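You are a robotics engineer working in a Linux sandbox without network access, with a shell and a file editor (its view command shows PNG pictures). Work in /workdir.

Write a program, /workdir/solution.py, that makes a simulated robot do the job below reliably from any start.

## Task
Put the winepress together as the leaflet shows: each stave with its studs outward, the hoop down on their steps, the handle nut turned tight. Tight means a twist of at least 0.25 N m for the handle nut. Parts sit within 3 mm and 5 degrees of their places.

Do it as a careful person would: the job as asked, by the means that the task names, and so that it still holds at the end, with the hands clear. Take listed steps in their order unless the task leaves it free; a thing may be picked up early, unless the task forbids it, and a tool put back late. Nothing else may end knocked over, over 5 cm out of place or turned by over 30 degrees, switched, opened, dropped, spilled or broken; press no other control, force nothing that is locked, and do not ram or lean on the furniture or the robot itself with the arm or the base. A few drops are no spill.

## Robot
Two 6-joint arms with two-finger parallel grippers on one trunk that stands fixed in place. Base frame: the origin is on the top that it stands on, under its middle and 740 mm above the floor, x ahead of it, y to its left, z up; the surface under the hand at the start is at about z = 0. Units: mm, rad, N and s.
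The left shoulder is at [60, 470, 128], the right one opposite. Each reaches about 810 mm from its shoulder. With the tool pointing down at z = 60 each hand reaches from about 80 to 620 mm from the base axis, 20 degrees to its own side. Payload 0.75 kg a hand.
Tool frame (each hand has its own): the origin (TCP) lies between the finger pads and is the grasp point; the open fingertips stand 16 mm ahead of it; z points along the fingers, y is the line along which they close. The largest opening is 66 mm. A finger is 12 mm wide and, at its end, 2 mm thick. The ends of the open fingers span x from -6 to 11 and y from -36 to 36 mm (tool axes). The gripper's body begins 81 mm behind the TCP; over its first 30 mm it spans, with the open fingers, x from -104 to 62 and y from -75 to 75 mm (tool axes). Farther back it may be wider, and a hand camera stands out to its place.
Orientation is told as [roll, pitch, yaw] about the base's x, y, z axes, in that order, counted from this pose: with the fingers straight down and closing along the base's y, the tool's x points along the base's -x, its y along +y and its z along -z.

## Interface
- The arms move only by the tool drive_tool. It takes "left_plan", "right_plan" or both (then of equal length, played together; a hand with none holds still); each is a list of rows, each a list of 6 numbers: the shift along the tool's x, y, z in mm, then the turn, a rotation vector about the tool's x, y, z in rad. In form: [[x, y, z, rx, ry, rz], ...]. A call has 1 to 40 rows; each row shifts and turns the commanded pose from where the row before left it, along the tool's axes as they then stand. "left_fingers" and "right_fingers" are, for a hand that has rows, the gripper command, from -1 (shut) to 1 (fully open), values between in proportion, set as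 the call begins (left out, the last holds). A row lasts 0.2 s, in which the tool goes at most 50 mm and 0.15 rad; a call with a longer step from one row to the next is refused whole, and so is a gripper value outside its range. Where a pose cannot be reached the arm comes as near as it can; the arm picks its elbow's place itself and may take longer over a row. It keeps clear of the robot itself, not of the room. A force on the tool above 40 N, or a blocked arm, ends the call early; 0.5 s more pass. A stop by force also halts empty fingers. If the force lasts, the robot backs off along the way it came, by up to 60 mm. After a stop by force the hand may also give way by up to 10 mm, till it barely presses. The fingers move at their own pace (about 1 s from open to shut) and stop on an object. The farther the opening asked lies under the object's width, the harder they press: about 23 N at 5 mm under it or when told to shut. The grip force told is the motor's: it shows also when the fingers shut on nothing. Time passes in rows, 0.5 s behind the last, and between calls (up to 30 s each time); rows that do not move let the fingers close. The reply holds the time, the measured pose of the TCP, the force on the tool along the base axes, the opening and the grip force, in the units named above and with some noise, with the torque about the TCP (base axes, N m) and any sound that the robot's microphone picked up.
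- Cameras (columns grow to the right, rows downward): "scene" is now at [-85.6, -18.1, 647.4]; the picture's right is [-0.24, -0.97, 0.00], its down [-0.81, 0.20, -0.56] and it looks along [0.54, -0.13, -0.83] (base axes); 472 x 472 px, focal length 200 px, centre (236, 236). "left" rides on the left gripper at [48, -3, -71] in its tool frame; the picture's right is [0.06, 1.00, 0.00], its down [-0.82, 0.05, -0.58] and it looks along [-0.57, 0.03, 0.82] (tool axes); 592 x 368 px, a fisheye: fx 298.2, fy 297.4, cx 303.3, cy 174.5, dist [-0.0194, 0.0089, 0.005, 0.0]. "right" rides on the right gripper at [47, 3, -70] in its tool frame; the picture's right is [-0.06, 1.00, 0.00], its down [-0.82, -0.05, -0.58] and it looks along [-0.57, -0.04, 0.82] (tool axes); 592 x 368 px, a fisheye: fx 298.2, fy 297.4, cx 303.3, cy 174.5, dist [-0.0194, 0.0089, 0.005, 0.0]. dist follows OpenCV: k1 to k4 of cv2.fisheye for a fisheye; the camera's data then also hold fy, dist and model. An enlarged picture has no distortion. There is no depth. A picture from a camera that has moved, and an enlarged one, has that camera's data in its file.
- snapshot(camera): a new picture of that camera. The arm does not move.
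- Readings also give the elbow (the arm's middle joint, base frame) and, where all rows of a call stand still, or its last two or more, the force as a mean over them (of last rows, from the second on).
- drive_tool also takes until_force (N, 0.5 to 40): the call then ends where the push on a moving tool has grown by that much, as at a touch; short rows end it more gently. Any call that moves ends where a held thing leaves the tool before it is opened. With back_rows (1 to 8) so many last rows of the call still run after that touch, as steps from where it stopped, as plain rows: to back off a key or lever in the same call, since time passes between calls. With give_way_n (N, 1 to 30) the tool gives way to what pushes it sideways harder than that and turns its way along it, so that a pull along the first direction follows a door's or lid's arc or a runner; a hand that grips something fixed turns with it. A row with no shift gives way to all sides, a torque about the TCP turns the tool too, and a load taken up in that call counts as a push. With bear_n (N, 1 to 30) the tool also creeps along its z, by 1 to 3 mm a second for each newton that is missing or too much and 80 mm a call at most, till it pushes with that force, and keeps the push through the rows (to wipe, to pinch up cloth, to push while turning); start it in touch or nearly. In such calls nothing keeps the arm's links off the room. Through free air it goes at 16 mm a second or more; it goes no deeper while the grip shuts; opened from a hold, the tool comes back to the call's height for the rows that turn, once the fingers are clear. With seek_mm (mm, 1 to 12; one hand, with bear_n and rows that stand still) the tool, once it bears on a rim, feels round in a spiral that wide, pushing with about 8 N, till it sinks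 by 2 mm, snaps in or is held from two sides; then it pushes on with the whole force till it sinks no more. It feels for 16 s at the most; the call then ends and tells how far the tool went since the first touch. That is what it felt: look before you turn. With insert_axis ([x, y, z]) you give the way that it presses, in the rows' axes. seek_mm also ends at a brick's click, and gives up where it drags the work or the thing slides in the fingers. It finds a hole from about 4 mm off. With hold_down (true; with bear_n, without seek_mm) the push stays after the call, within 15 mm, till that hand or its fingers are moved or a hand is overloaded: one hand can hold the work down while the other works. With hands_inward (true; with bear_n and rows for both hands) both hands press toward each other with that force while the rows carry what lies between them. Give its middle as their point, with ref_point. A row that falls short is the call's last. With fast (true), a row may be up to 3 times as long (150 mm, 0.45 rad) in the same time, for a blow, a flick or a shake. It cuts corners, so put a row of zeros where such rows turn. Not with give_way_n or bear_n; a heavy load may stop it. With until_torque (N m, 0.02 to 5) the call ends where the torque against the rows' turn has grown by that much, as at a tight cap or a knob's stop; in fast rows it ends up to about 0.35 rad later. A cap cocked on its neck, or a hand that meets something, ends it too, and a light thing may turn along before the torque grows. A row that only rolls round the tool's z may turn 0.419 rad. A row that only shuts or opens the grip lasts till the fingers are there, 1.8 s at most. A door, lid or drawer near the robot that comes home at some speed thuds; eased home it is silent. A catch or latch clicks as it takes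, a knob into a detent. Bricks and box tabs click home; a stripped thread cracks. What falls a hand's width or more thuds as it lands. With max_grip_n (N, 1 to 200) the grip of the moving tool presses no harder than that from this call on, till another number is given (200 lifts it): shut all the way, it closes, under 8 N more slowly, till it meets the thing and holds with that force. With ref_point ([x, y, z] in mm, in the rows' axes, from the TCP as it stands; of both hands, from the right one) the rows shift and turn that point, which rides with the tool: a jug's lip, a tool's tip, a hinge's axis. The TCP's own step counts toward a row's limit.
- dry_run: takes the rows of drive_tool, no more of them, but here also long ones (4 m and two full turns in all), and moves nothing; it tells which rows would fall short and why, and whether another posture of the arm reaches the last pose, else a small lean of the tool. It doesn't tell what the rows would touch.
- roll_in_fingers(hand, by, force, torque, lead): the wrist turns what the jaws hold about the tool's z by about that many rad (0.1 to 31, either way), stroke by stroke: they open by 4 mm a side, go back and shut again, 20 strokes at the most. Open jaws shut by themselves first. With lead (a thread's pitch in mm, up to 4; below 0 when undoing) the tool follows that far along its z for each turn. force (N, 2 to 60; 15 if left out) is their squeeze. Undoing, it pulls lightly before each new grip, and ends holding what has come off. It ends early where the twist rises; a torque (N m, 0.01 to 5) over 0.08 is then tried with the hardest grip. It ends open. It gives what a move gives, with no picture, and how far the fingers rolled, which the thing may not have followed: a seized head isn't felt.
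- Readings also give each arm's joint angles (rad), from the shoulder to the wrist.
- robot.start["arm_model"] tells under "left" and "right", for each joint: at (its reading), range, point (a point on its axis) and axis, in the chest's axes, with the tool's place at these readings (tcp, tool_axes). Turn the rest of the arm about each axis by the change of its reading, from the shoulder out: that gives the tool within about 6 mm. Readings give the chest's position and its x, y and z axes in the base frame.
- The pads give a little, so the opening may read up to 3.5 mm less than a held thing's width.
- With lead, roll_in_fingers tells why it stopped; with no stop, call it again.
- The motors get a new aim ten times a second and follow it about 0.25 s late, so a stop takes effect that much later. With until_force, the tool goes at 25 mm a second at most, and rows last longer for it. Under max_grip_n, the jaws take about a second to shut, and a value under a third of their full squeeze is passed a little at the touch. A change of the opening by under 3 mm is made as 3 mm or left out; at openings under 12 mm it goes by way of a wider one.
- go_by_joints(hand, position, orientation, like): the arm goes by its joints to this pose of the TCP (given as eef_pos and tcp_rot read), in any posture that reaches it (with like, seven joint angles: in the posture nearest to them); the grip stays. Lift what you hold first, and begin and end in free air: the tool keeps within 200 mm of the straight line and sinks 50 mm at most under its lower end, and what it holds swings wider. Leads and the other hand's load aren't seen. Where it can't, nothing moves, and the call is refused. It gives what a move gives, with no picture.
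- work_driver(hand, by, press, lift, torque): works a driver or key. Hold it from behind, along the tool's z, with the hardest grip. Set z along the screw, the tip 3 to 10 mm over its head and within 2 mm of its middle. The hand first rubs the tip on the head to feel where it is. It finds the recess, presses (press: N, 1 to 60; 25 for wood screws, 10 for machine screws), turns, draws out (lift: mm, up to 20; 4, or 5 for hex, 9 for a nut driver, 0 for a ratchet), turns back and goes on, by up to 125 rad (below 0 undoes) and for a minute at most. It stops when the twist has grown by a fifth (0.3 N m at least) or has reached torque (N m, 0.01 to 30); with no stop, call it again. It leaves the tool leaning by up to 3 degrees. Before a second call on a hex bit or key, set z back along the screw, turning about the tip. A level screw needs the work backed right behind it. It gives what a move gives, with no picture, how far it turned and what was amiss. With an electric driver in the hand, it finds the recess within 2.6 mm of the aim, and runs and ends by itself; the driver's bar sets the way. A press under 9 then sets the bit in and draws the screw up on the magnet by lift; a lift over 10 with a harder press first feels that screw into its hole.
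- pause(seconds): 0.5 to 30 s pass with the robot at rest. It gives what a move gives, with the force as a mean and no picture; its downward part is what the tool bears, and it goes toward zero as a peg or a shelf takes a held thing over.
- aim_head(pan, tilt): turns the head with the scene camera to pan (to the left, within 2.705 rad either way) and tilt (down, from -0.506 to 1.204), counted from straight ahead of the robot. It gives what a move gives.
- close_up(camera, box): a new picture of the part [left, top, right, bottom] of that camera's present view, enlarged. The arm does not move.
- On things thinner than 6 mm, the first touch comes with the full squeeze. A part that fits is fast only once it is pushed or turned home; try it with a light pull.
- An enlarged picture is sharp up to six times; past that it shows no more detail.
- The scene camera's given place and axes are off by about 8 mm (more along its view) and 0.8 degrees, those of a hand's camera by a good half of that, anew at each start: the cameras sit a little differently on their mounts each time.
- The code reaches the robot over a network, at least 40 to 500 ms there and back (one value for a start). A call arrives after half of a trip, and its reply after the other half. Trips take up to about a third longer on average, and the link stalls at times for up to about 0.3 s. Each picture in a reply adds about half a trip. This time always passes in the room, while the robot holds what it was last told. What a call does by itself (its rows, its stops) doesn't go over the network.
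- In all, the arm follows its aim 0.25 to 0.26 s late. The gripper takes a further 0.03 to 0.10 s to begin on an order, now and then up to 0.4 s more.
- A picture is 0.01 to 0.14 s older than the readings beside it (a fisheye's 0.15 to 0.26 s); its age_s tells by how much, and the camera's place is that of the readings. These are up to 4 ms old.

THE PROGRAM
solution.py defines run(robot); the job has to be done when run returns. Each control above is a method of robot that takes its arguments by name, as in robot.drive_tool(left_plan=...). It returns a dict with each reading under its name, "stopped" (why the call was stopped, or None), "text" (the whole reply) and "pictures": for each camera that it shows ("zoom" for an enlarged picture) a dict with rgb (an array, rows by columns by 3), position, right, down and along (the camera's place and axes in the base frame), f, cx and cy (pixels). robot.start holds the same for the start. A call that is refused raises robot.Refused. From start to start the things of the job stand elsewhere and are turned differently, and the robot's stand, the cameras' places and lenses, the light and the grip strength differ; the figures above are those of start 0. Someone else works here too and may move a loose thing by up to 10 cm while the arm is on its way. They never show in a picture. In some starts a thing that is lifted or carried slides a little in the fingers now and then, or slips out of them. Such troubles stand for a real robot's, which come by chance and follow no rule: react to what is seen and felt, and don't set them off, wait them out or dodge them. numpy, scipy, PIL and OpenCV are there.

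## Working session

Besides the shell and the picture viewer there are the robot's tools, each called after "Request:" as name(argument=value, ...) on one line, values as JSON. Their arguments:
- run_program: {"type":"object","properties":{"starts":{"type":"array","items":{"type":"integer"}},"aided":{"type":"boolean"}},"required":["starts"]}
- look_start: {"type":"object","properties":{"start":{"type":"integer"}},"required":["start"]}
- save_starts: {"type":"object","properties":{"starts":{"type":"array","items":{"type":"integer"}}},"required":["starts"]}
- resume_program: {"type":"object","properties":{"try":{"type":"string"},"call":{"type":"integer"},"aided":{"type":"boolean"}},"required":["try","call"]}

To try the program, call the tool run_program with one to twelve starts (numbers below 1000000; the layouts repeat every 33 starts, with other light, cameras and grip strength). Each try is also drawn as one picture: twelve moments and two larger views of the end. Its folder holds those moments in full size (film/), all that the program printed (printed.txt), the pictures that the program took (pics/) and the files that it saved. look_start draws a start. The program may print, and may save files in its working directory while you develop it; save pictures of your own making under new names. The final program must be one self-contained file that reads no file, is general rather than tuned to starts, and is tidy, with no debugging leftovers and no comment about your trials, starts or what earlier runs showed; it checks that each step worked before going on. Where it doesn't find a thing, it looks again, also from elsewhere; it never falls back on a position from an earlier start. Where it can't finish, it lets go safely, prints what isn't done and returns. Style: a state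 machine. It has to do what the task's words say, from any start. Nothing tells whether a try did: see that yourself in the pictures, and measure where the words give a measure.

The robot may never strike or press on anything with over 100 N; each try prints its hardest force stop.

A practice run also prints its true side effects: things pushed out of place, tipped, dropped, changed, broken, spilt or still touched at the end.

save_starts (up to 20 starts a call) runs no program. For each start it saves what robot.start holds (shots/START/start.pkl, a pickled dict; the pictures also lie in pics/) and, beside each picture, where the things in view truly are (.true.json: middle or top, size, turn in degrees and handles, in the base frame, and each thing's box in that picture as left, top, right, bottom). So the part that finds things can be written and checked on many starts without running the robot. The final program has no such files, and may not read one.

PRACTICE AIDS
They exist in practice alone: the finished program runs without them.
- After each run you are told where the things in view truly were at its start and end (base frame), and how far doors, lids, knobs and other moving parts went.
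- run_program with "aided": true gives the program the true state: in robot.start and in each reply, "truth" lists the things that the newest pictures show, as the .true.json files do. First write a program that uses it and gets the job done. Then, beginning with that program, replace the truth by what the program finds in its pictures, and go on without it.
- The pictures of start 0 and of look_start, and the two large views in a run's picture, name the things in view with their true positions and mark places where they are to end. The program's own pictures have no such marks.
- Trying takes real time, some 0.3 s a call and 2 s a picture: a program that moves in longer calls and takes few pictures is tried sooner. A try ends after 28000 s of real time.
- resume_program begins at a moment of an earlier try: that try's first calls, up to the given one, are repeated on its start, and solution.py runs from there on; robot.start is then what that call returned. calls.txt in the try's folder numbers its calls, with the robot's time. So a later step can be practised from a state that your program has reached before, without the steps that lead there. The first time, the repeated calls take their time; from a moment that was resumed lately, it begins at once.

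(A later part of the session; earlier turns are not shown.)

```bash
cd /workdir && cat src/65_errand.py src/80_job.py; cat tmp/x.py
```

```text
# ---------------------------------------------------------------- moving a part

AT_REST = (10.0, 10.0, 3.0, 0.005, 0.005, 0.12)
IN_HAND = (5.0, 1.0, 5.0, 0.08, 0.15, 0.04)
SLIDES = [(x, 0, z, 0, turn, 0) for x, z in ((0, 0), (0, 5), (0, 10), (5, 0), (-5, 0)) for turn in (0, -0.1, 0.1)]
NEARLY_THERE = (1.5, 1.5, 1.5, 0.004, 0.004, 0.006)
PROBES = [np.zeros(3)] * 2 + [(0.8 + 0.25 * k) * heading(2.4 * k) for k in range(8)]
PUSH = 1.5


class Errand:
    """One part's way, in one hand, from where it rests to another place."""

    def __init__(self, room, part, take, leave):
        self.room, self.part, self.take, self.leave = room, part, take, leave
        self.arm, self.hold, self.name = take.arm, take.hold, part.kind.name
        self.load = None

    def posture(self, tool):
        angles = self.arm.chain.solve(tool)
        if angles is None:
            raise Setback(f"the {self.arm.name} arm cannot reach that far")
        return angles

    def feasible(self):
        space = self.room.space(self.arm, self.hold.width, self.part.at(self.hold.pose), [self.part])
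        return space.route(self.take.above, self.leave.above) is not None

    def approach(self):
        """Brings the open fingers over the part, and finds it anew with the hand's camera."""
        arm, part = self.arm, self.part
        part.pose = self.take.frame
        self.room.park(self.room.other(arm))
        arm.set_fingers(self.hold.opening)
        self.room.space(arm, self.hold.opening).go(self.posture(backed_off(self.hold.tool_for(part.pose))))
        for _ in range(3):
            expected = part.pose
            self.sight_part()
            if turn_of(part.pose, expected) > 0.6:
                raise Setback(f"the {self.name} stands another way round")
            arm.glide(backed_off(self.hold.tool_for(part.pose)))
            if length(part.pose[:3, 3] - expected[:3, 3]) < 10:
                return
        raise Setback(f"the {self.name} does not stay put")

    def sight_part(self):
        part, group = self.part, self.room.group_of(self.part)
        others, view = self.room.things(*group), self.arm.look(part.points, 40.0)
        guesses = [moved(group, shifted(part.pose, [x, y, 0])) for x in (-9, 0, 9) for y in (-9, 0, 9)]
        fit = best_fit([view], guesses, AT_REST, 10.0, others)
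        found = moved(group, fit.pose)
        if part.kind is STAVE:
            fit, found = fit_facing([view], found, AT_REST, others)
        note("seen", fit, difference(fit.pose, part.pose, part.shape.middle))
        if fit.support < 0.5:
            raise Setback(f"the {self.name} is not where it was")
        for thing, place in zip(group[1:], found[1:]):
            thing.pose = levelled(place.pose, thing.pose[2, 3])
        part.pose = fit_things([view], found[:1], NEARLY_THERE, 3.0, self.room.things(part)).pose

    def grasp(self):
        arm, tool = self.arm, self.hold.tool_for(self.part.pose)
        arm.glide(backed_off(tool, 6.0))
        arm.settle(tool, tolerance=1.3, tries=3)
        width = arm.set_fingers(0.0)
        note("grasp", None, difference(arm.tool, tool, FINGERTIP), width)
        if not -4.5 < width - self.hold.width < 2.0:
            raise Setback(f"the fingers did not close on the {self.name}")
        self.load = self.part.at(inverse(arm.tool) @ self.part.pose)
        self.load.pose[1, 3] = self.hold.pose[1, 3]
        self.room.loose.remove(self.part)
        self.room.racked = [stave for stave in self.room.racked if stave is not self.part]
        arm.glide(raised(arm.tool, self.take.place.stroke), 10.0)

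    @property
    def held(self):
        return self.load.at(self.arm.tool @ self.load.pose)

    def examine(self):
        """Finds how the part sits in the fingers."""
        view, tool, guess = self.arm.look(self.held.points, 15.0), self.arm.tool, self.load.pose
        sights = [Sight(view, self.part.shape, lambda x: tool @ nudged(guess, x, FINGERTIP),
                        self.room.things() + view.robot_parts)]
        fit = surest_fit(sights, IN_HAND, SLIDES)
        note("held", fit, fit.x)
        if fit.support < 0.45:
            raise Setback(f"the {self.name} is not to be seen in the hand")
        self.load.pose = inverse(tool) @ fit.pose

    def tool_for(self, frame):
        return frame @ inverse(self.load.pose)

    def carry(self):
        self.examine()
        above = self.tool_for(raised(self.leave.frame, self.leave.place.stroke))
        self.room.space(self.arm, self.hold.width, self.load).go(self.posture(above))

    def sight_goal(self):
        """Where the part is to go, by a look at the pan if that is where it is."""
        pan, frame = self.room.pan, self.leave.frame
        if self.part.kind is STAVE and self.leave.place.depth:
            view = self.arm.look([frame[:3, 3]], 60.0)
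            fit = fit_things([view], [pan], NEARLY_THERE, 3.0, self.room.fitted + [self.held], frame[:3, 3])
            note("goal", fit, fit.x)
            if fit.support > 0.6:
                return fit.pose @ inverse(pan.pose) @ frame
        return frame

    def height_over(self, frame):
        return self.held.pose[2, 3] - frame[2, 3]

    def push_down(self, frame, start, end, pace):
        tools = [self.tool_for(raised(frame, height)) for height in (start, end)]
        self.arm.follow(self.arm.line(*tools, pace), touching=True)
        note("push", None, difference(inverse(frame) @ self.held.pose, np.eye(4)), round(end, 1), self.arm.reading("contact_force"))
        return self.height_over(frame)

    def lower(self):
        """Takes the part straight down to its place. Where it stands on an edge instead, it tries a little aside."""
        depth, end = self.leave.place.depth, self.leave.slide - (0.0 if self.leave.slide else PUSH)
        entry = max(depth - 8.0, end)
        for aside in PROBES:
            self.examine()
            frame = shifted(self.sight_goal(), aside)
            self.arm.glide(self.tool_for(raised(frame, depth + 11.0)), 8.0)
            self.arm.glide(self.tool_for(raised(frame, depth + 5.0)), 3.0)
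            height = self.push_down(frame, depth + 4.0, entry, 2.0)
            if height < depth - 3.0 and entry > end:
                height = self.push_down(frame, entry, end, 8.0)
            if height < self.leave.slide + 3.0:
                self.frame = frame
                return
            self.arm.glide(self.tool_for(raised(frame, depth + 14.0)), 8.0, touching=True)
        raise Setback(f"the {self.name} does not go in")

    def release(self):
        arm = self.arm
        arm.set_fingers(self.hold.opening)
        self.part.pose, self.load = self.leave.frame, None
        self.room.loose.append(self.part)
        arm.glide(backed_off(arm.tool))

    def check(self):
        part = self.part
        views = [self.arm.look(part.points, 15.0), self.room.scene_view(part.points, 20.0)]
        for view in views:
            fit = surest_fit(sights_of([view], [part], self.room.things(part), part.pose[:3, 3]), (2.0, 2.0, 5.0, 0.05, 0.05, 0.05), [(0, 0, z, 0, 0, 0) for z in (5, 10, 15)])
            note("check", fit, fit.x)


# ---------------------------------------------------------------- the job

MOST_SETBACKS = 6


class Seat:
    """Where a part belongs, in the pan's frame."""

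    def __init__(self, kind, frame, top, most_slide=0.0):
        self.kind, self.frame, self.depth, self.most_slide = kind, frame, top - frame[2, 3], most_slide

    def place(self, pan):
        frame = pan.pose @ self.frame
        return Place([frame] if self.kind is STAVE else turned_every_way(frame), self.depth, self.most_slide)


def leaflet_order():
    stack = (DISC, PLATE, SPACER, SPACER, WASHER, NUT)
    levels = FLOOR + np.cumsum([0.0] + [kind.height for kind in stack])
    on_spindle = [Seat(kind, pose(level * UP), SPINDLE_TOP, 48.0) for kind, level in zip(stack, levels)]
    staves = [Seat(STAVE, SOCKETS[index], SOCKET_TOP) for index in (4, 5, 3, 6, 2, 7, 1, 8, 0, 9)]
    hoop = Seat(HOOP, pose((FLOOR + STAVE_STEP) * UP), FLOOR + STAVE_LENGTH, 20.0)
    return on_spindle[:4] + staves + [hoop] + on_spindle[4:]


class State(Enum):
    WAKE = auto()
    CALIBRATE = auto()
    SURVEY = auto()
    CHOOSE = auto()
    APPROACH = auto()
    GRASP = auto()
    CARRY = auto()
    LOWER = auto()
    RELEASE = auto()
    CHECK = auto()
    TIGHTEN = auto()
    FINISH = auto()
    RECOVER = auto()
    DONE = auto()


class Job:
    """The state machine. Each state has a method of its name that returns the next state."""

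    def __init__(self, robot):
        self.room, self.state, self.seats = Room(robot), State.WAKE, leaflet_order()
        self.errand, self.target, self.setbacks = None, None, 0

    def step(self):
        try:
            self.state = getattr(self, self.state.name.lower())()
        except (Setback, self.room.link.robot.Refused) as setback:
            print(f"{self.state.name.lower()}: {setback}")
            self.setbacks += 1
            self.state = State.RECOVER

    def wake(self):
        for arm in self.room.arms:
            arm.travel([arm.home])
        self.room.head.aim(0.0, HEAD_TILT)
        self.room.find_pan()
        self.room.survey()
        return State.CALIBRATE

    def calibrate(self):
        calibration = Calibration(self.room)
        for arm in self.room.arms:
            calibration.calibrate(arm)
            self.room.park(arm)
        self.room.align_head()
        return State.SURVEY

    def survey(self):
        self.room.survey()
        return State.CHOOSE

    def choose(self):
        seat = self.seats[0]
        self.target = seat.place(self.room.pan)
        parts = [part for part in self.room.loose if part.kind is seat.kind]
        if not parts:
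            raise Setback(f"no {seat.kind.name} is to be seen")
        parts = [part for part in parts if part not in self.room.racked] or parts
        parts.sort(key=lambda part: -length(part.middle - self.room.arms[1].chain.shoulder))
        plans = [(cost + 8.0 * rank, Errand(self.room, part, take, leave))
                 for rank, part in enumerate(dict.fromkeys((parts[0], parts[-1])))
                 for cost, take, leave in Mover(self.room, part).choices(self.target)]
        plans.sort(key=lambda plan: plan[0])
        self.errand = next((errand for _, errand in plans[:8] if errand.feasible()), None)
        if self.errand is None:
            raise Setback(f"no arm can take the {seat.kind.name} to its place")
        note("plan", None, None, describe(self))
        return State.APPROACH

    def approach(self):
        self.errand.approach()
        return State.GRASP

    def grasp(self):
        self.errand.grasp()
        return State.CARRY

    def carry(self):
        self.errand.carry()
        return State.LOWER

    def lower(self):
        if self.errand.part.kind is NUT and self.errand.leave.place is self.target:
            return State.TIGHTEN
        self.errand.lower()
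        return State.RELEASE

    def release(self):
        self.errand.release()
        return State.CHECK

    def check(self):
        errand = self.errand
        errand.check()
        if errand.leave.place is self.target:
            self.room.loose.remove(errand.part)
            self.room.fitted.append(errand.part)
            self.seats.pop(0)
        return State.CHOOSE

    def tighten(self):
        return State.DONE

    def recover(self):
        return State.DONE


def run(robot):
    job = Job(robot)
    while job.state is not State.DONE:
        job.step()
def run(robot):
    job=begin(robot); e=job.errand; arm=e.arm; room=job.room; F=e.leave.frame; nut=e.part
    def see():
        v=[arm.look(nut.points,15.),room.scene_view(nut.points,20.)]
        f=surest_fit(sights_of(v,[nut],room.things(),nut.pose[:3,3]),(.5,.5,3,.005,.005,.2),[(0,0,z,0,0,a) for z in (-2,0,2) for a in (-.15,0,.15)]); note('nut',f,f.x); nut.pose=f.pose; print('see',f'{f.support:.2f}',(f.pose-F)[:3,3],f.x[5].round(2))
    def st(tag): print(tag,(apply(arm.tool,[0,0,15.4])-F[:3,3]),f'q6 {arm.angles[5]:.3f}',(arm.reading('wrist_torque')*100).round(),arm.opening)
    def tool(yaw,h): return pose(F[:3,3]+(h+15.4)*UP,leaning(yaw,0))
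    def roll(q6,step,**o):
        a=arm.angles; n=math.ceil(abs(q6-a[5])/step); return arm.follow([np.r_[a[:5],t] for t in np.linspace(a[5],q6,n+1)[1:]],touching=True,**o)
    arm.set_fingers(50.)
    for k in range(6):
        see(); h=nut.pose[2,3]-F[2,3]; bar=yaw_of(nut.pose)
        yaw=min((bar+j*np.pi for j in (0,1)),key=lambda y:abs(arm.chain.solve(tool(y,h+50))[5]+1.3))
        arm.travel([arm.chain.solve(tool(yaw,h+50))]); arm.glide(tool(yaw,h+23),8.); q=arm.angles[5]
        s=roll(2.6,.1,until_torque=.25); turned=max(arm.angles[5]-q-.96,0); st(k); nut.pose=raised(nut.pose,-turned*1.75/2/np.pi)@standing([0,0,0],-turned)
        if s: print(s,room.link.readings['text'][:300]); break
        roll(2.3,.14); arm.glide(backed_off(arm.tool,27),8.)
    dump(job,f'ck/{CALLS[0]:04d}_X.pkl'); print(CALLS)
    for k in range(16):
        c=arm.command@standing([0,0,0],.03); s=arm.drive([c,c,c]); st(s)
        if abs(arm.reading('wrist_torque')[2])>1.5: break
```

```bash
cd /workdir && cat dev/dbg.py dev/off.py dev/build.sh dev/res.sh dev/lg.sh dev/ed.py dev/t_plan.py dev/mock.py; ls runs
```

```text
import pickle,time,os,glob,traceback,io
from PIL import Image
np.set_printoptions(precision=1,suppress=True,linewidth=170)
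CALLS=[0]; LOG=[]
def drawfit(view,fits,scale=1.0):
    im=cv2.resize(np.clip(view.rgb,0,255).astype(np.uint8),None,fx=scale,fy=scale,interpolation=cv2.INTER_CUBIC)
    for f in fits:
      for s in f.sights:
        if s.view is not view or not len(s.points): continue
        u=(view.pixels_of(apply(s.placing(f.x),s.points))+0.5)*scale-0.5
        for p,h in zip(u,s.hits): cv2.circle(im,(int(round(p[0]*8)),int(round(p[1]*8))),8,(0,255,0) if h>0.4 else (0,120,255),-1,cv2.LINE_AA,3)
    return im
def log(*a):
    with open('log.txt','a') as f: print(CALLS[0],*a,file=f)
def note(tag,fit,d=None,*more):
    if not LOG: return
    if fit is not None:
        for k,v in enumerate({id(s.view):s.view for s in fit.sights}.values()):
            n=f'n{CALLS[0]:04d}_{tag}'
            while os.path.exists(n+'.jpg'): n+='+'
            Image.fromarray(drawfit(v,[fit])).save(n+'.jpg',quality=90)
    log(' ',tag,'' if fit is None else f'{fit.support:.2f}/{fit.samples}','' if d is None else np.array(d)*([1,1,1,57.3,57.3,57.3] if len(d)==6 else 1),*more)
def describe(job):
    e=job.errand; h=e.hold.pose
    return f"{e.name} {e.arm.name} {e.part.pose[:3,3].round()} cost {e.take.cost:.0f}/{e.leave.cost:.0f} slide {e.leave.slide:.0f} lean {np.degrees(np.arctan2(-h[0,2],-h[2,2])):.0f} "+("" if e.leave.place is job.target else f"-> {e.leave.frame[:3,3]}")
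class Counting:
    def __init__(s,robot): s.r=robot; s.start=robot.start; s.Refused=robot.Refused
    def __getattr__(s,n):
        f=getattr(s.r,n)
        def g(**k):
            CALLS[0]+=1
            r=f(**k)
            with open('replies.pkl','ab') as o: pickle.dump((CALLS[0],n,k,{**r,'pictures':{c:{a:b for a,b in p.items() if a!='rgb'} for c,p in r.get('pictures',{}).items() if c=='zoom'}}),o)
            if r.get('stopped') or 'sound' in r.get('text','').lower() or 'heard' in r.get('text','').lower(): log('  TEXT',n,r['text'][:330].replace('\n',' | '))
            return r
        return g
def registry(robot):
    R={id(robot):'ROBOT'}
    for n,v in list(globals().items()):
        if isinstance(v,(Kind,Shape)) or isinstance(v,type) and v.__module__==Kind.__module__: R[id(v)]=n
        if isinstance(v,Kind): R[id(v.shape)]=n+'.shape'
    N={id(v):n for n,v in globals().items() if isinstance(v,Kind)}
    for m in State: R[id(m)]='State.'+m.name
    return R
def dump(job,name):
    R=registry(job.room.link.robot)
    class P(pickle.Pickler):
        def persistent_id(s,o):
            if isinstance(o,np.ndarray) and o.size>100000: return f'np.zeros({o.shape},np.uint8)'
            return R.get(id(o))
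    with open(name,'wb') as f: P(f).dump(job)
def restore(robot,name):
    class U(pickle.Unpickler):
        def persistent_load(s,p): return robot if p=='ROBOT' else eval(p,globals())
    return U(open(name,'rb')).load()
def begin(robot):
    robot=Counting(robot); LOG.append(1); os.makedirs('ck',exist_ok=True)
    if robot.start['clock']>0:
        name=open('/workdir/tmp/resume').read().strip(); CALLS[0]=int(os.path.basename(name)[:4]); job=restore(robot,name)
        PATCH(job); return job
    return Job(robot)
PATCH=lambda job: None
UNTIL=lambda job: False
def drive_job(job):
    while job.state is not State.DONE and not UNTIL(job):
        dump(job,f'ck/{CALLS[0]:04d}_{job.state.name}.pkl'); t=time.process_time(); st=job.state; n=job.setbacks
        job.step(); log(st.name,f"{job.room.link.readings['clock']:.0f}s cpu {time.process_time()-t:.1f}",'SETBACK' if job.setbacks>n else '')
    dump(job,f'ck/{CALLS[0]:04d}_{job.state.name}.pkl'); print('seats left',len(job.seats),'calls',CALLS[0])
def run(robot):
    drive_job(begin(robot))
import sys,time; sys.path.insert(0,'/workdir/dev')
from core import pic,save,plot
import glob,os
for _f in sorted(glob.glob('/workdir/src/*.py'))+['/workdir/dev/dbg.py']: exec(compile(open(_f).read(),_f,'exec'))
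FITS=[]
def note(tag,fit,d=None,*more):
    if fit is not None: FITS.append(fit)
    print(CALLS[0],tag,'' if fit is None else f'{fit.support:.2f}/{fit.samples}','' if d is None else np.array(d)*([1,1,1,57.3,57.3,57.3] if len(d)==6 else 1),*more)
def replies(run):
    R={}
    if os.path.exists(f'{run}/replies.pkl'):
        with open(f'{run}/replies.pkl','rb') as f:
            while True:
                try: c,n,k,r=pickle.load(f); R[c]=(n,k,r)
                except EOFError: break
    return R
def picname(run,call):
    C=[int(l.split()[0]) for l in open(run+'/calls.txt') if 'close_up' in l]; F=sorted(glob.glob(run+'/pics/*zoom.png'),key=lambda f:int(os.path.basename(f).split('_')[0]))
    return F[C.index(call)-len(C)]
class Replay:
    class Refused(Exception): pass
    def __init__(s,run): s.run=run; s.R=replies(run)
    def __getattr__(s,n):
        def g(**k):
            CALLS[0]+=1; m,_,r=s.R[CALLS[0]]; assert m==n,(CALLS[0],m,n)
            if n=='close_up': r['pictures']['zoom']['rgb']=pic(picname(s.run,CALLS[0]))['rgb']
            return r
        return g
def ck(run,call,state='*'):
    run=glob.glob(f'/workdir/runs/{run}*')[0]; CALLS[0]=call
    return restore(Replay(run),sorted(glob.glob(f'{run}/ck/{call:04d}_{state}.pkl'),key=os.path.getmtime)[-1])
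def hand_view(run,call,arm,opening):
    p=pic(picname(glob.glob(f'/workdir/runs/{run}*')[0],call)); tool=arm.chain.forward(arm.chain.solve(camera_pose(p)@inverse(arm.read_mount))+arm.offsets)
    return View(p,tool@arm.mount,arm.camera.table,[Thing(fingers_shape(opening),tool)]),tool
def show(fits,cols=3,scale=.66): save([drawfit(f.sights[0].view,[f],scale) for f in fits],'/workdir/tmp/m.png',cols)
#!/bin/bash
# usage: build.sh [upto] [extra files...]
cd /workdir; upto=${1:-99}; shift
: > solution.py
for f in src/*.py; do b=$(basename $f); [[ "${b:0:2}" > "$upto" ]] || cat $f >> solution.py; done
for f in "$@"; do cat $f >> solution.py; done
python -c "import ast;ast.parse(open('/workdir/solution.py').read())" && wc -l solution.py
#!/bin/bash
# usage: res.sh run call state [extra files]  -> builds a dev program that resumes at that checkpoint
cd /workdir; f=$(ls runs/$1*/ck/$(printf %04d $2)_$3.pkl) || exit 1; echo /workdir/$f > tmp/resume; shift 3; dev/build.sh 99 dev/dbg.py "$@"
#!/bin/bash
# usage: lg.sh run [regex] [tail]
cd /workdir; grep -E "${2:-.}" runs/$1*/log.txt | grep -vE "^[0-9]+ [A-Z]+ [0-9]+s cpu [0-9.]+ $" | tail -${3:-60} | sed -E 's/ +/ /g' | cut -c1-${4:-170}
def sub(path,old,new):
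    import glob
    path=path if '/' in path else glob.glob(f'/workdir/src/{path}*')[0]
    s=open(path).read(); assert s.count(old)==1,(path,old,s.count(old)); open(path,'w').write(s.replace(old,new))
def between(path,start,end,new):
    import glob
    path=path if '/' in path else glob.glob(f'/workdir/src/{path}*')[0]
    s=open(path).read(); i=s.index(start); j=s.index(end,i+1) if end else len(s); open(path,'w').write(s[:i]+new+s[j:])
exec(open('/workdir/dev/mock.py').read()); note=lambda *a:None
def lean(h): return round(np.degrees(np.arctan2(-h.pose[0,2],-h.pose[2,2])))
for s in map(int,sys.argv[1:]):
    t0=time.time(); room=mock_room(s); job=Job(room.link.robot); job.room=room; room.racked=[p for p in room.loose if p.kind is STAVE]; out=[]
    while job.seats[0].kind is not WASHER:
        try: job.choose()
        except Setback as x: out.append('FAIL:'+job.seats.pop(0).kind.name); continue
        e=job.errand; final=e.leave.place is job.target
        out.append(f"{e.arm.name[0].upper() if final else e.arm.name[0]}{lean(e.hold)}:{e.take.cost:.0f}/{e.leave.cost:.0f}"+(f"s{e.leave.slide:.0f}" if e.leave.slide else '')+('' if final else '>'))
        e.part.pose=e.leave.frame; room.racked=[p for p in room.racked if p is not e.part]
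        if final: room.loose.remove(e.part); room.fitted.append(e.part); job.seats.pop(0)
    print(s,' '.join(out).replace('> ','>'),round(time.time()-t0),flush=True)
import sys,time; sys.path.insert(0,'/workdir/dev')
from core import *
globals().update(load(os.environ.get('UPTO','99')))
np.set_printoptions(precision=2,suppress=True,linewidth=170)
def truths(s):
    out=[]
    for f in glob.glob(f'/workdir/shots/{s}/**/*.true.json',recursive=True):
        d=json.load(open(f)); d=d if isinstance(d,list) else d.get('things',d)
        for t in d:
            if not any(t['name']==u['name'] and t['centre']==u['centre'] for u in out): out.append(t)
    return out
def mock_room(s):
    st=pickle.load(open(f'/workdir/shots/{s}/start.pkl','rb'))
    class R: start=st
    room=Room(R); T=truths(s)
    t=[t for t in T if t['name']=='press pan'][0]; a=np.radians(t['yaw']-90)
    room.pan=Thing(PAN.shape,standing(np.r_[t['centre'][:2],0]-8.6*heading(a),a),PAN)
    room.furniture=[Thing(LEAFLET.shape,standing([max(520,room.pan.pose[0,3]+150),room.pan.pose[1,3],0]),LEAFLET)]
    S=[t for t in T if t['name']=='stave']
    for t in S: room.loose.append(Thing(STAVE.shape,standing(np.r_[t['centre'][:2],6],np.radians(t['yaw']-90)),STAVE))
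    if len(S)==10: room.furniture.append(Thing(RACK.shape,standing(np.mean([t['centre'] for t in S],0)*[1,1,0],np.radians(S[0]['yaw']-90)),RACK))
    for k in STOCK:
        room.loose+=[Thing(k.shape,standing(np.r_[t['centre'][:2],0]),k) for t in T if t['name']==k.name]
    return room
002_start1
004_start8
005_start8
006_start8
007_start12
008_start8
009_start2
009_start20
010_start0
010_start10
010_start16
010_start19
010_start25
010_start29
010_start4
010_start8
011_start0
011_start12
012_start0
012_start12
013_start0
014_start0
015_start12
016_start12
017_start12
018_start12
019_start0
019_start12
020_start0
021_start0
022_start0
023_start0
024_start0
025_start0
```

View /workdir/tmp/m.png

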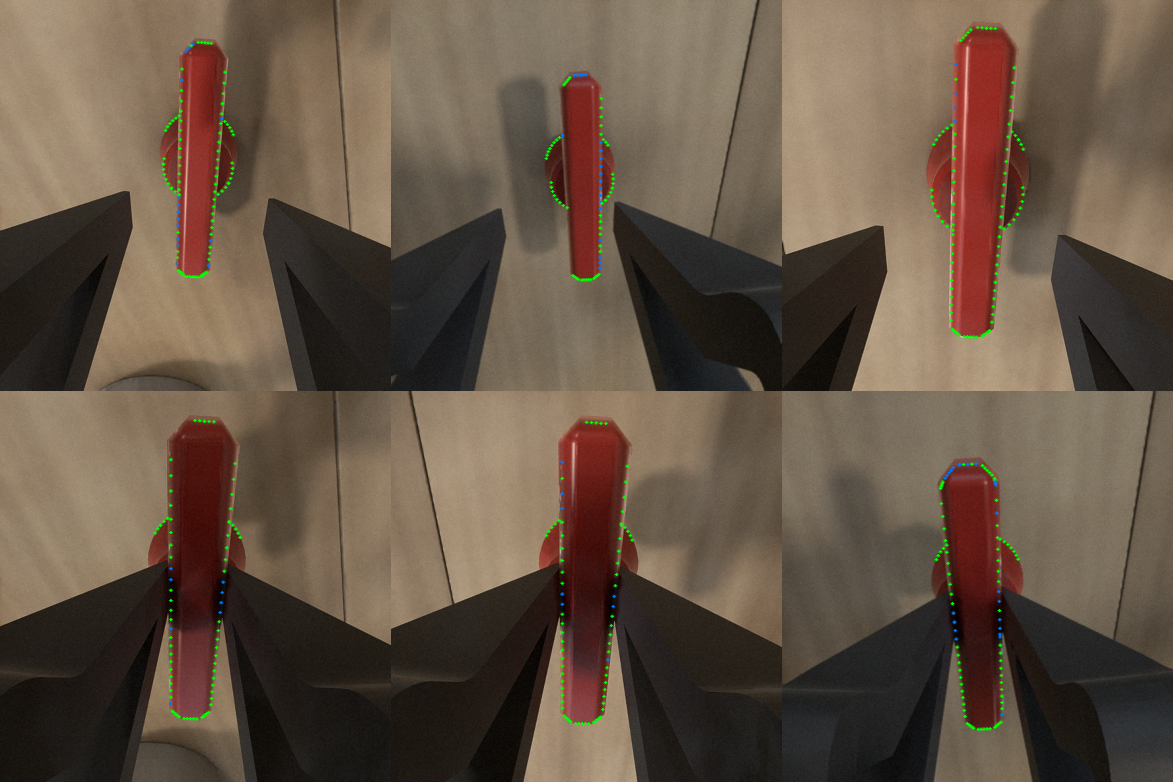

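```bash
cd /workdir && ls runs/025_start0 runs/025_start0/film runs/021_start0/ck | head -80; ls runs/025_start0/*.png; cat dev/core.py dev/mont.py
```

```text
runs/021_start0/ck:
0528_APPROACH.pkl
0528_CHOOSE.pkl
0534_GRASP.pkl
0538_CARRY.pkl
0541_LOWER.pkl
0548_RELEASE.pkl
0550_CHECK.pkl
0553_APPROACH.pkl
0553_CHOOSE.pkl
0559_GRASP.pkl
0563_CARRY.pkl
0566_LOWER.pkl
0571_RELEASE.pkl
0573_CHECK.pkl
0576_APPROACH.pkl
0576_CHOOSE.pkl
0582_GRASP.pkl
0586_CARRY.pkl
0589_LOWER.pkl
0596_RELEASE.pkl
0598_CHECK.pkl
0601_APPROACH.pkl
0601_CHOOSE.pkl
0606_GRASP.pkl
0610_CARRY.pkl
0613_LOWER.pkl
0620_RELEASE.pkl
0622_CHECK.pkl
0625_APPROACH.pkl
0625_CHOOSE.pkl
0630_GRASP.pkl
0636_CARRY.pkl
0639_LOWER.pkl
0644_RELEASE.pkl
0646_CHECK.pkl
0649_APPROACH.pkl
0649_CHOOSE.pkl
0654_GRASP.pkl
0660_CARRY.pkl
0663_LOWER.pkl
0669_RELEASE.pkl
0671_CHECK.pkl
0674_APPROACH.pkl
0674_CHOOSE.pkl
0680_GRASP.pkl
0684_CARRY.pkl
0687_LOWER.pkl
0692_RELEASE.pkl
0694_CHECK.pkl
0697_APPROACH.pkl
0697_CHOOSE.pkl
0703_GRASP.pkl
0707_CARRY.pkl
0710_DONE.pkl
0710_LOWER.pkl
0710_TIGHTEN.pkl

runs/025_start0:
calls.txt
ck
film
film.png
log.txt
n0808_nut+.jpg
n0808_nut.jpg
n0817_nut+.jpg
n0817_nut.jpg
n0826_nut+.jpg
n0826_nut.jpg
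pics
printed.txt
replies.pkl
solution.py

runs/025_start0/film:
00_1274s.png
01_1274s.png
02_1345s.png
03_1345s.png
runs/025_start0/film.png
import glob, json, pickle, os, sys
from PIL import Image
def load(upto='99', ns=None):
    ns={"note":lambda *a:None,"describe":lambda j:0} if ns is None else ns
    for f in sorted(glob.glob('/workdir/'+os.environ.get('SRC','src')+'/*.py')):
        if os.path.basename(f)[:2]<=upto: exec(compile(open(f).read(),f,'exec'),ns)
    return ns
import numpy as np, cv2
def pic(path):
    d=json.load(open(path[:-4]+'.json')); d={k:(np.array(v) if isinstance(v,list) else v) for k,v in d.items()}
    d['rgb']=np.array(Image.open(path).convert('RGB')); return d
def draw(view,sights,x,scale=2,gain=1.0):
    im=cv2.resize(np.clip(view.rgb*gain,0,255).astype(np.uint8),None,fx=scale,fy=scale,interpolation=cv2.INTER_CUBIC)
    for s in sights:
        if s.view is not view or not s.measured or not len(s.points): continue
        T=s.placing(x); u=(view.project(s.points@T[:3,:3].T+T[:3,3])+0.5)*scale-0.5
        hits=getattr(s,'hits',np.zeros(len(u)))
        if len(hits)!=len(u): hits=np.zeros(len(u))
        for p,h in zip(u,hits):
            cv2.circle(im,(int(round(p[0]*8)),int(round(p[1]*8))),8 if scale>=1.5 else 6,(0,255,0) if h>0.4 else (0,120,255),-1,cv2.LINE_AA,3)
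    return im
def save(ims,out,cols=2):
    h=max(i.shape[0] for i in ims); w=max(i.shape[1] for i in ims); rows=(len(ims)+cols-1)//cols
    M=np.zeros((rows*h,cols*w,3),np.uint8)
    for k,i in enumerate(ims): M[k//cols*h:k//cols*h+i.shape[0],k%cols*w:k%cols*w+i.shape[1]]=i
    Image.fromarray(M).save(out)
def plot(series,w=560,h=170,title=''):
    im=np.full((h,w,3),255,np.uint8); cols=[(220,0,0),(0,0,0),(0,0,255),(0,160,0),(200,120,0)]
    lo=min(min(s) for s in series); hi=max(max(s) for s in series)+1e-9; n=max(len(s) for s in series)
    for s,c in zip(series,cols):
        p=np.c_[np.arange(len(s))/max(n-1,1)*(w-1),(hi-np.array(s))/(hi-lo)*(h-8)+4]
        cv2.polylines(im,[(p*8).astype(np.int32)],False,c,1,cv2.LINE_AA,3)
    cv2.putText(im,f'{title} {lo:.1f}..{hi:.1f}',(3,12),0,.4,(0,100,0),1,cv2.LINE_AA); im[-1]=0; im[:,-1]=0
    return im
import sys
from PIL import Image, ImageDraw
def mont(files,out,cols=3,scale=1.0,label=True):
    ims=[Image.open(f).convert('RGB') for f in files]
    w=max(i.width for i in ims); h=max(i.height for i in ims)
    w=int(w*scale);h=int(h*scale)
    rows=(len(ims)+cols-1)//cols
    M=Image.new('RGB',(w*cols,h*rows))
    for k,i in enumerate(ims):
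        i=i.resize((int(i.width*scale),int(i.height*scale)),Image.LANCZOS)
        if label: ImageDraw.Draw(i).text((3,3),'/'.join(files[k].split('/')[-3:]),fill=(255,255,0))
        M.paste(i,((k%cols)*w,(k//cols)*h))
    M.save(out)
if __name__=='__main__':
    mont(sys.argv[4:],sys.argv[1],int(sys.argv[2]),float(sys.argv[3]))
```

```bash
cd /workdir && for r in 019_start0 020_start0 021_start0; do echo == $r; dev/lg.sh $r "plan|check" 70 110; done
```

```text
== 019_start0
81 plan drain disc right [ 211.3 -248.9 -0. ] cost 8 slide 40.0 lean -0 
104 check 0.72/90 [ 0.6 0.4 -3.6 -0. -0.1 -0. ]
104 check 0.78/68 [-0.2 0.6 -2.8 0.1 -0.1 0. ]
104 plan pressing plate right [ 232. -409.2 -0. ] cost 3 slide 4.0 lean -0 
127 check 0.92/111 [-0.6 -0. -3.9 0.1 -0.2 0. ]
127 check 0.93/156 [-0.6 -0.2 -3.9 -0.1 0.1 0. ]
127 plan spacer block right [ 531.5 -513.9 -0. ] cost 1 slide 0.0 lean -0 
150 check 0.90/117 [-0.3 -0.2 -3.4 -0. -0.1 -0. ]
150 check 0.85/147 [-0.9 0.1 -3. -0.1 -0.1 -0. ]
150 plan spacer block right [ 348.7 -614.7 -0. ] cost 1 slide 0.0 lean -0 
173 check 0.88/107 [-0.4 -0.2 -3.2 -0.4 -0.2 -0. ]
173 check 0.75/139 [-0.7 0.5 -3.2 0.4 -0.3 -0. ]
173 plan stave right [375.9 71.1 6. ] cost 14 slide 0.0 lean -35 
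199 check 0.80/116 [ 0.1 -0.1 -2.5 -0. 0.1 0.3]
199 check 0.84/180 [-0.4 0.2 -2.4 -0.3 -0.6 -0.1]
199 plan stave left [431.1 261.1 5.8] cost 27 slide 0.0 lean -0 [180. 0. 0.]
225 check 0.91/152 [ 1.1 -0.9 1.8 -0.3 -0. 0.1]
225 check 0.93/69 [ 0.7 -0.8 2.4 -0.1 -0.3 0.6]
225 plan stave right [180. 0. 0.] cost 0 slide 0.0 lean -0 
258 check 0.85/98 [-0.1 -0.1 -2.6 0. -0.1 0.1]
258 check 0.91/100 [-0.1 0.4 -1.7 -0.4 -0.9 -0. ]
258 plan stave left [384.1 262.3 5. ] cost 26 slide 0.0 lean -0 [180. 0. 0.]
281 check 0.82/147 [ 0.8 1.5 1.8 -0.4 -0. -0.1]
281 check 0.81/100 [ 1.2 1.9 1.4 -0.1 -3.1 -0.3]
281 plan stave right [180. 0. 0.] cost 1 slide 0.0 lean -0 
306 check 0.79/110 [ 0.4 -0.3 -2.4 -0.1 0.1 0.2]
306 check 0.72/177 [-0.4 0.6 -2.2 -0.2 -0.4 -0.3]
306 plan stave left [433.2 212.8 7.3] cost 28 slide 0.0 lean -0 [180. 0. 0.]
329 check 0.87/165 [-0.6 -0.6 2. 0.2 0.2 -0.2]
329 check 0.90/100 [ 0.7 -1. 2.1 -0. -0.5 0.3]
329 plan stave right [180. 0. 0.] cost 2 slide 0.0 lean -0 
356 check 0.88/99 [ 0.1 0. -2.4 0. -0.1 0.1]
356 check 0.89/107 [-0.1 -0. -1.9 -0.5 -0.9 0.7]
356 plan stave left [384.1 215.1 4.5] cost 26 slide 0.0 lean -0 [180. 0. 0.]
379 check 0.83/164 [ 0.2 -1.2 2.1 -0.4 -0.1 -0. ]
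379 check 0.81/102 [ 0.9 -0.8 0.6 -0.1 -3. 0.4]
379 plan stave right [180. 0. 0.] cost 0 slide 0.0 lean -0 
404 check 0.81/133 [-0.3 -0.7 -2.2 0.1 -0. 0.2]
404 check 0.63/180 [-0.8 -0.1 -0.3 -0.2 0.1 -0.2]
404 plan stave left [431.3 164.7 7.6] cost 29 slide 0.0 lean -0 [180. 35. 0.]
430 check 0.92/158 [ 1.7 0.1 1.8 -0.3 -0.1 0. ]
430 check 0.91/45 [ 1.2 0.5 3.2 -0.1 0.1 0.2]
430 plan stave right [180. 35. 0.] cost 3 slide 0.0 lean 15 
457 check 0.85/99 [-0.2 -0.1 -2.8 0.1 0.1 0.2]
457 check 0.91/107 [-0.2 0.1 -2.4 -0.3 -0.8 0. ]
457 plan stave left [379.5 166.1 4.4] cost 26 slide 0.0 lean -0 [180. 0. 0.]
== 020_start0
457 plan stave left [379.5 166.1 6. ] cost 26 slide 0.0 lean 0 [180. 0. 0.]
480 check 0.82/154 [ 1.2 -0.1 1.9 -0.4 -0.1 -0.6]
480 check 0.93/75 [ 0.9 0.2 2.9 -0. -0.3 -0.1]
480 plan stave right [180. 0. 0.] cost 0 slide 0.0 lean -0 
505 check 0.85/133 [-0.2 -0.5 1.4 0.1 -0. 0.2]
505 check 0.72/177 [-0.4 0. 1.7 -0.1 -0.3 -0. ]
505 plan stave left [429.6 116.8 6. ] cost 37 slide 0.0 lean 15 [180. -70. 0.]
528 check 0.84/165 [ 0.2 -0.5 1.9 -0.6 -0. -0. ]
528 check 0.80/126 [ 0.5 0. 2. -0. 0.4 -0. ]
528 plan stave right [180. -70. 0.] cost 10 slide 0.0 lean -15 
== 021_start0
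528 plan stave right [180. -70. 0.] cost 1/15 slide 0 lean -15 
553 check 0.94/83 [-0. 0.3 1.4 -0.1 -0.3 0.2]
553 check 0.88/137 [-0. 0. 0.2 -0.1 -0.2 -0.1]
553 plan stave left [379. 118. 6.] cost 0/0 slide 0 lean 0 -> [180. 35. 0.]
576 check 0.81/153 [-1.1 -0.2 1.9 -0.4 -0.1 0.1]
576 check 0.76/83 [-0.4 0.4 0.1 -0.2 0.5 -0.2]
576 plan stave right [180. 35. 0.] cost 1/1 slide 0 lean 15 
601 check 0.80/123 [-0.2 -0. 1.1 0.1 -0.3 0.3]
601 check 0.78/160 [-0.2 0.1 0.4 0.1 0. 0.2]
601 plan stave right [427. 69. 6.] cost 20/6 slide 0 lean 35 
625 check 0.88/117 [-0.3 0.2 0.4 0.1 -0.2 0.1]
625 check 0.49/8 [-0. -0.1 -0. 0.2 -0. 0.1]
625 plan hoop right [ 424. -385. -0.] cost 0/3 slide 16 lean -0 
649 check 0.75/170 [-0.3 0.3 0.2 0.2 0. -0. ]
649 check 0.82/180 [ 0.7 -0.3 -0.8 -0.1 -0.1 0. ]
649 plan thrust washer right [311. 81. -0.] cost 4/1 slide 0 lean 15 
674 check 0.87/57 [-0.5 0.1 0. 0.1 -0.3 0. ]
674 check 0.92/55 [-0. -0.1 -0.3 0. -0.1 0. ]
674 plan handle nut left [ 87. 183. -0.] cost 0/0 slide 0 lean -0 -> [215. 0. 0.]
697 check 0.89/102 [-0.1 0.1 0.3 0.8 0.3 -0.1]
697 check 0.90/30 [ 0.4 0.8 0.4 -1.2 -0.2 -0.5]
697 plan handle nut right [215. 0. 0.] cost 0/3 slide 0 lean 0 
```

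```bash
cd /workdir && ls runs/021_start0/*check*.jpg | tail -16 | tr '\n' ' '; python dev/mont.py tmp/m.png 4 0.5 $(ls runs/021_start0/*check*.jpg | tail -12)
```

```text
runs/021_start0/n0553_check+.jpg runs/021_start0/n0553_check.jpg runs/021_start0/n0576_check+.jpg runs/021_start0/n0576_check.jpg runs/021_start0/n0601_check+.jpg runs/021_start0/n0601_check.jpg runs/021_start0/n0625_check+.jpg runs/021_start0/n0625_check.jpg runs/021_start0/n0649_check+.jpg runs/021_start0/n0649_check.jpg runs/021_start0/n0674_check+.jpg runs/021_start0/n0674_check.jpg runs/021_start0/n0697_check+.jpg runs/021_start0/n0697_check.jpg 
```

View /workdir/tmp/m.png

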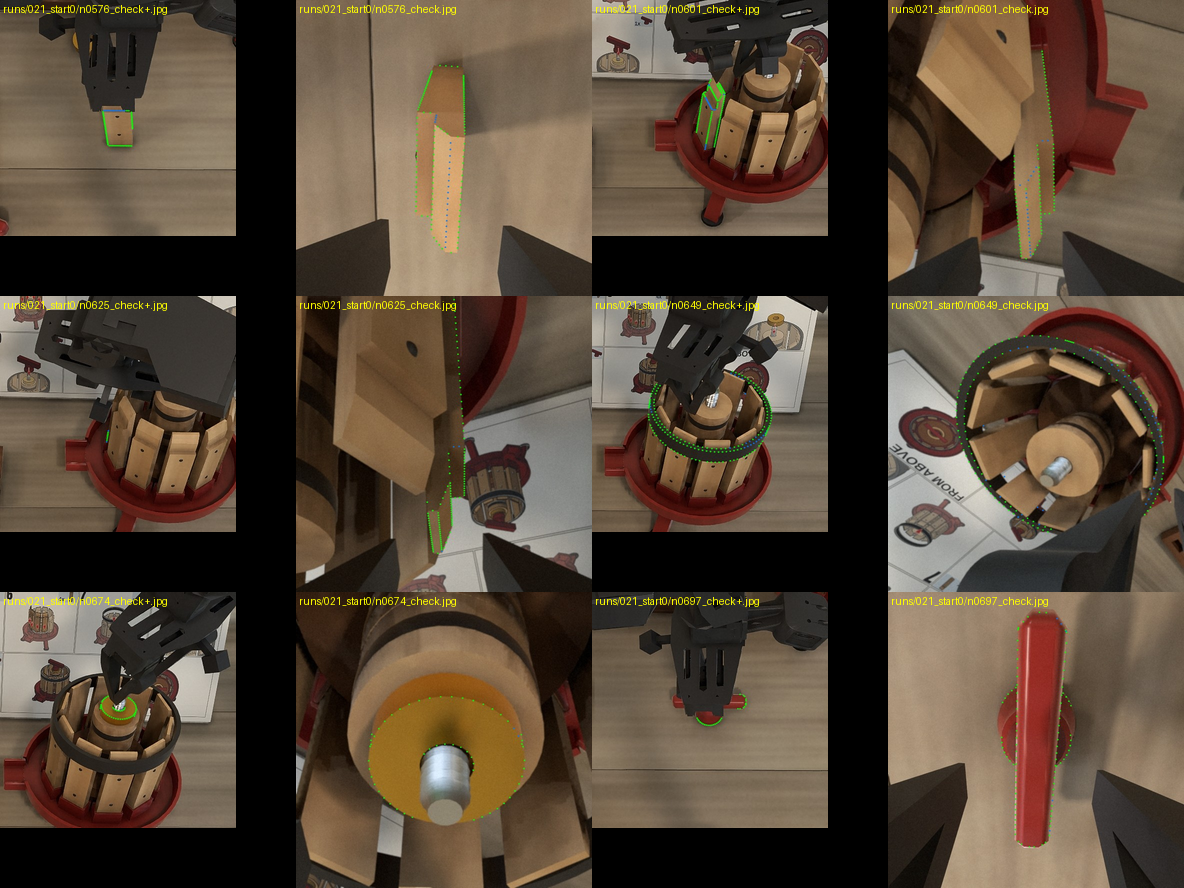

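```bash
cd /workdir && cat runs/025_start0/printed.txt | cut -c1-220; cat runs/022_start0/printed.txt | cut -c1-160 | head -30; diff <(sed -n '/^def run(robot):/,$p' runs/022_start0/solution.py | tail -22) /dev/null | cut -c1-260
```

```text
see 0.86 [0.  0.3 2.2] -0.0
0 [-0.3 -1.8 27.6] q6 2.593 [-22.  28.   5.] 49.8
see 0.89 [-0.2  0.3  1.5] 0.01
1 [ 1.1 -0.8 27.2] q6 2.588 [-24.  27.   8.] 49.8
see 0.86 [0.2 0.1 0.3] -0.07
2 [ 0.7 -1.7 26. ] q6 1.218 [-27.  21.  -2.] 49.6
stopped in row 28 (right hand): the torque grew by the amount asked; the commanded pose is now the measured one clock: 1573.7
left_eef_pos: [246.8, 446.0, 330.8]
left_tcp_rot: [-0.045, -0.014, 0.07]
left_contact_force: [-0.7, 0.8, -1.1]
left_wrist_torque: [0.0, -0.01, 0.01]
left_opening: 33.6
left_grasp_force: 0.0
left_joint angles: [0.084, -0.51, 0.0, 1.7, 0.045, 1.932, 0.168]
left_elbow: [-34.0, 478.2, 419.
[829]
None [ 0.2 -2.1 25.8] q6 1.236 [-26.  20.   7.] 49.9
None [ 0.6 -1.9 25.6] q6 1.242 [-28.  34.  27.] 50.2
None [ 0.5 -2.  25.6] q6 1.260 [-24.  37.  45.] 50.2
None [ 0.5 -2.  25.7] q6 1.279 [ 22. -40.  42.] 50.2
None [ 0.4 -2.  25.6] q6 1.307 [ -1. -20.  53.] 50.2
None [ 0.5 -2.  25.5] q6 1.335 [-23.  43.  58.] 50.5
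None [ 0.5 -2.  25.5] q6 1.354 [ -3. -20.  64.] 50.5
None [ 0.3 -2.  25.7] q6 1.379 [ 32. -27.  74.] 50.9
None [ 0.3 -2.  25.6] q6 1.402 [-28.  43.  79.] 50.9
None [ 0.2 -2.  25.6] q6 1.424 [ -1. -23.  83.] 50.9
None [ 0.2 -2.  25.6] q6 1.446 [-26.  50.  99.] 50.9
None [ 0.1 -2.  25.5] q6 1.465 [  4. -23. 101.] 50.9
None [ 0.1 -2.  25.5] q6 1.489 [ -1. -12. 108.] 50.9
None [ 0.1 -2.  25.6] q6 1.510 [ -4. -14. 122.] 50.9
None [-0.  -2.  25.6] q6 1.531 [ 18. -34. 128.] 50.9
None [-0.  -2.  25.6] q6 1.552 [ 30. -53. 138.] 51.0
[ 0.8  0.  41.9] [-3.1  3.1] 1.0
hover [-1.3 -1.1 16.7] q6 0.02 [13.3 12.   6.7] [-14.  35.   2.] 13.7
8 [0.5 0.1 9.2] q6 0.02 [14.5 13.3  8.5] [-47.  34.  -2.] 13.7
5 [0.7 0.1 9.1] q6 0.02 [14.1 12.8 10.6] [-24.  45.  -6.] 13.7
None 0.4 [ 0.6 -0.1  9. ] q6 0.42 [3.6 2.  8. ] [-9. -7.  5.] 13.7
None 0.8 [ 0.6 -0.1  8.8] q6 0.82 [ 6.1  5.1 12.1] [-14.  -7.   9.] 13.7
None 1.2 [ 0.5 -0.4  8.6] q6 1.22 [ 6.3  5.  12.6] [  6. -16.   8.] 13.7
None 1.6 [ 0.2 -0.6  8.5] q6 1.61 [2.6 1.1 9.9] [  6. -14.   6.] 13.7
None 2.0 [ 0.2 -0.5  8.3] q6 2.02 [ 1.2  0.2 10.2] [ -5. -30.   5.] 13.7
None 2.4 [-0.1 -0.4  8.3] q6 2.42 [-6.8 -6.7  0.9] [ 21. -28.   6.] 13.7
open [ 0.2 -0.2  6.2] q6 2.42 [-6.3 -4.5 -0.1] [-15.  19.   2.] 33.6
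0.7261776328086853 [-0.1 -0.4  9.1]
0.8954686522483826 [ 0.6 -0.1  9.2]
[723]
1,22d0
<     dump(job,f'ck/{CALLS[0]:04d}_{job.state.name}.pkl'); print('seats left',len(job.seats),'calls',CALLS[0])
< def run(robot):
<     drive_job(begin(robot))
< def run(robot):
<     job=begin(robot); e=job.errand; arm=e.arm; room=job.room; F=e.leave.frame
<     print(e.load.pose[:3,3],arm.chain.limits[5],arm.chain.sense)
<     room.space(arm,14,e.load).go(e.posture(e.tool_for(raised(F,38))))
<     def st(tag): print(tag,difference(inverse(F)@e.held.pose,np.eye(4))[:3],f'q6 {arm.angles[5]:.2f}',arm.reading('contact_force'),(arm.reading('wrist_torque')*100).round(),arm.opening)
<     arm.glide(e.tool_for(raised(F,22)),6.); arm.glide(e.tool_for(raised(F,14)),3.); st('hover')
<     for h in (8,5,2):
<         e.push_down(F,h+3,h,2.); st(h)
<         if e.height_over(F)>h+2.5: break
<     z=e.height_over(F)-2.0
<     for k in range(1,7):
<         a=lambda t: e.tool_for(raised(F,z-3*t/(2*np.pi))@standing([0,0,0],-t))
<         path=[arm.chain.solve(a(t)) for t in np.linspace(k*.4-.4,k*.4,5)[1:]]
<         if not arm.can_hold(path[-1]): break
<         print(arm.follow(path,touching=True),end=' '); st(round(k*.4,1))
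<     arm.set_fingers(34); st('open'); held=e.held; arm.glide(backed_off(arm.tool))
<     for v in (arm.look(held.points,15.),room.scene_view(held.points,20.)):
<         f=fit_things([v],[held],(2,2,5,.03,.03,.1),4.,room.things(),held.pose[:3,3]); note('nut',f,f.x); print(f.support,(f.pose-F)[:3,3])
<     job.state=State.DONE; e.part.pose=held.pose; dump(job,f'ck/{CALLS[0]:04d}_X.pkl'); print(CALLS)
```

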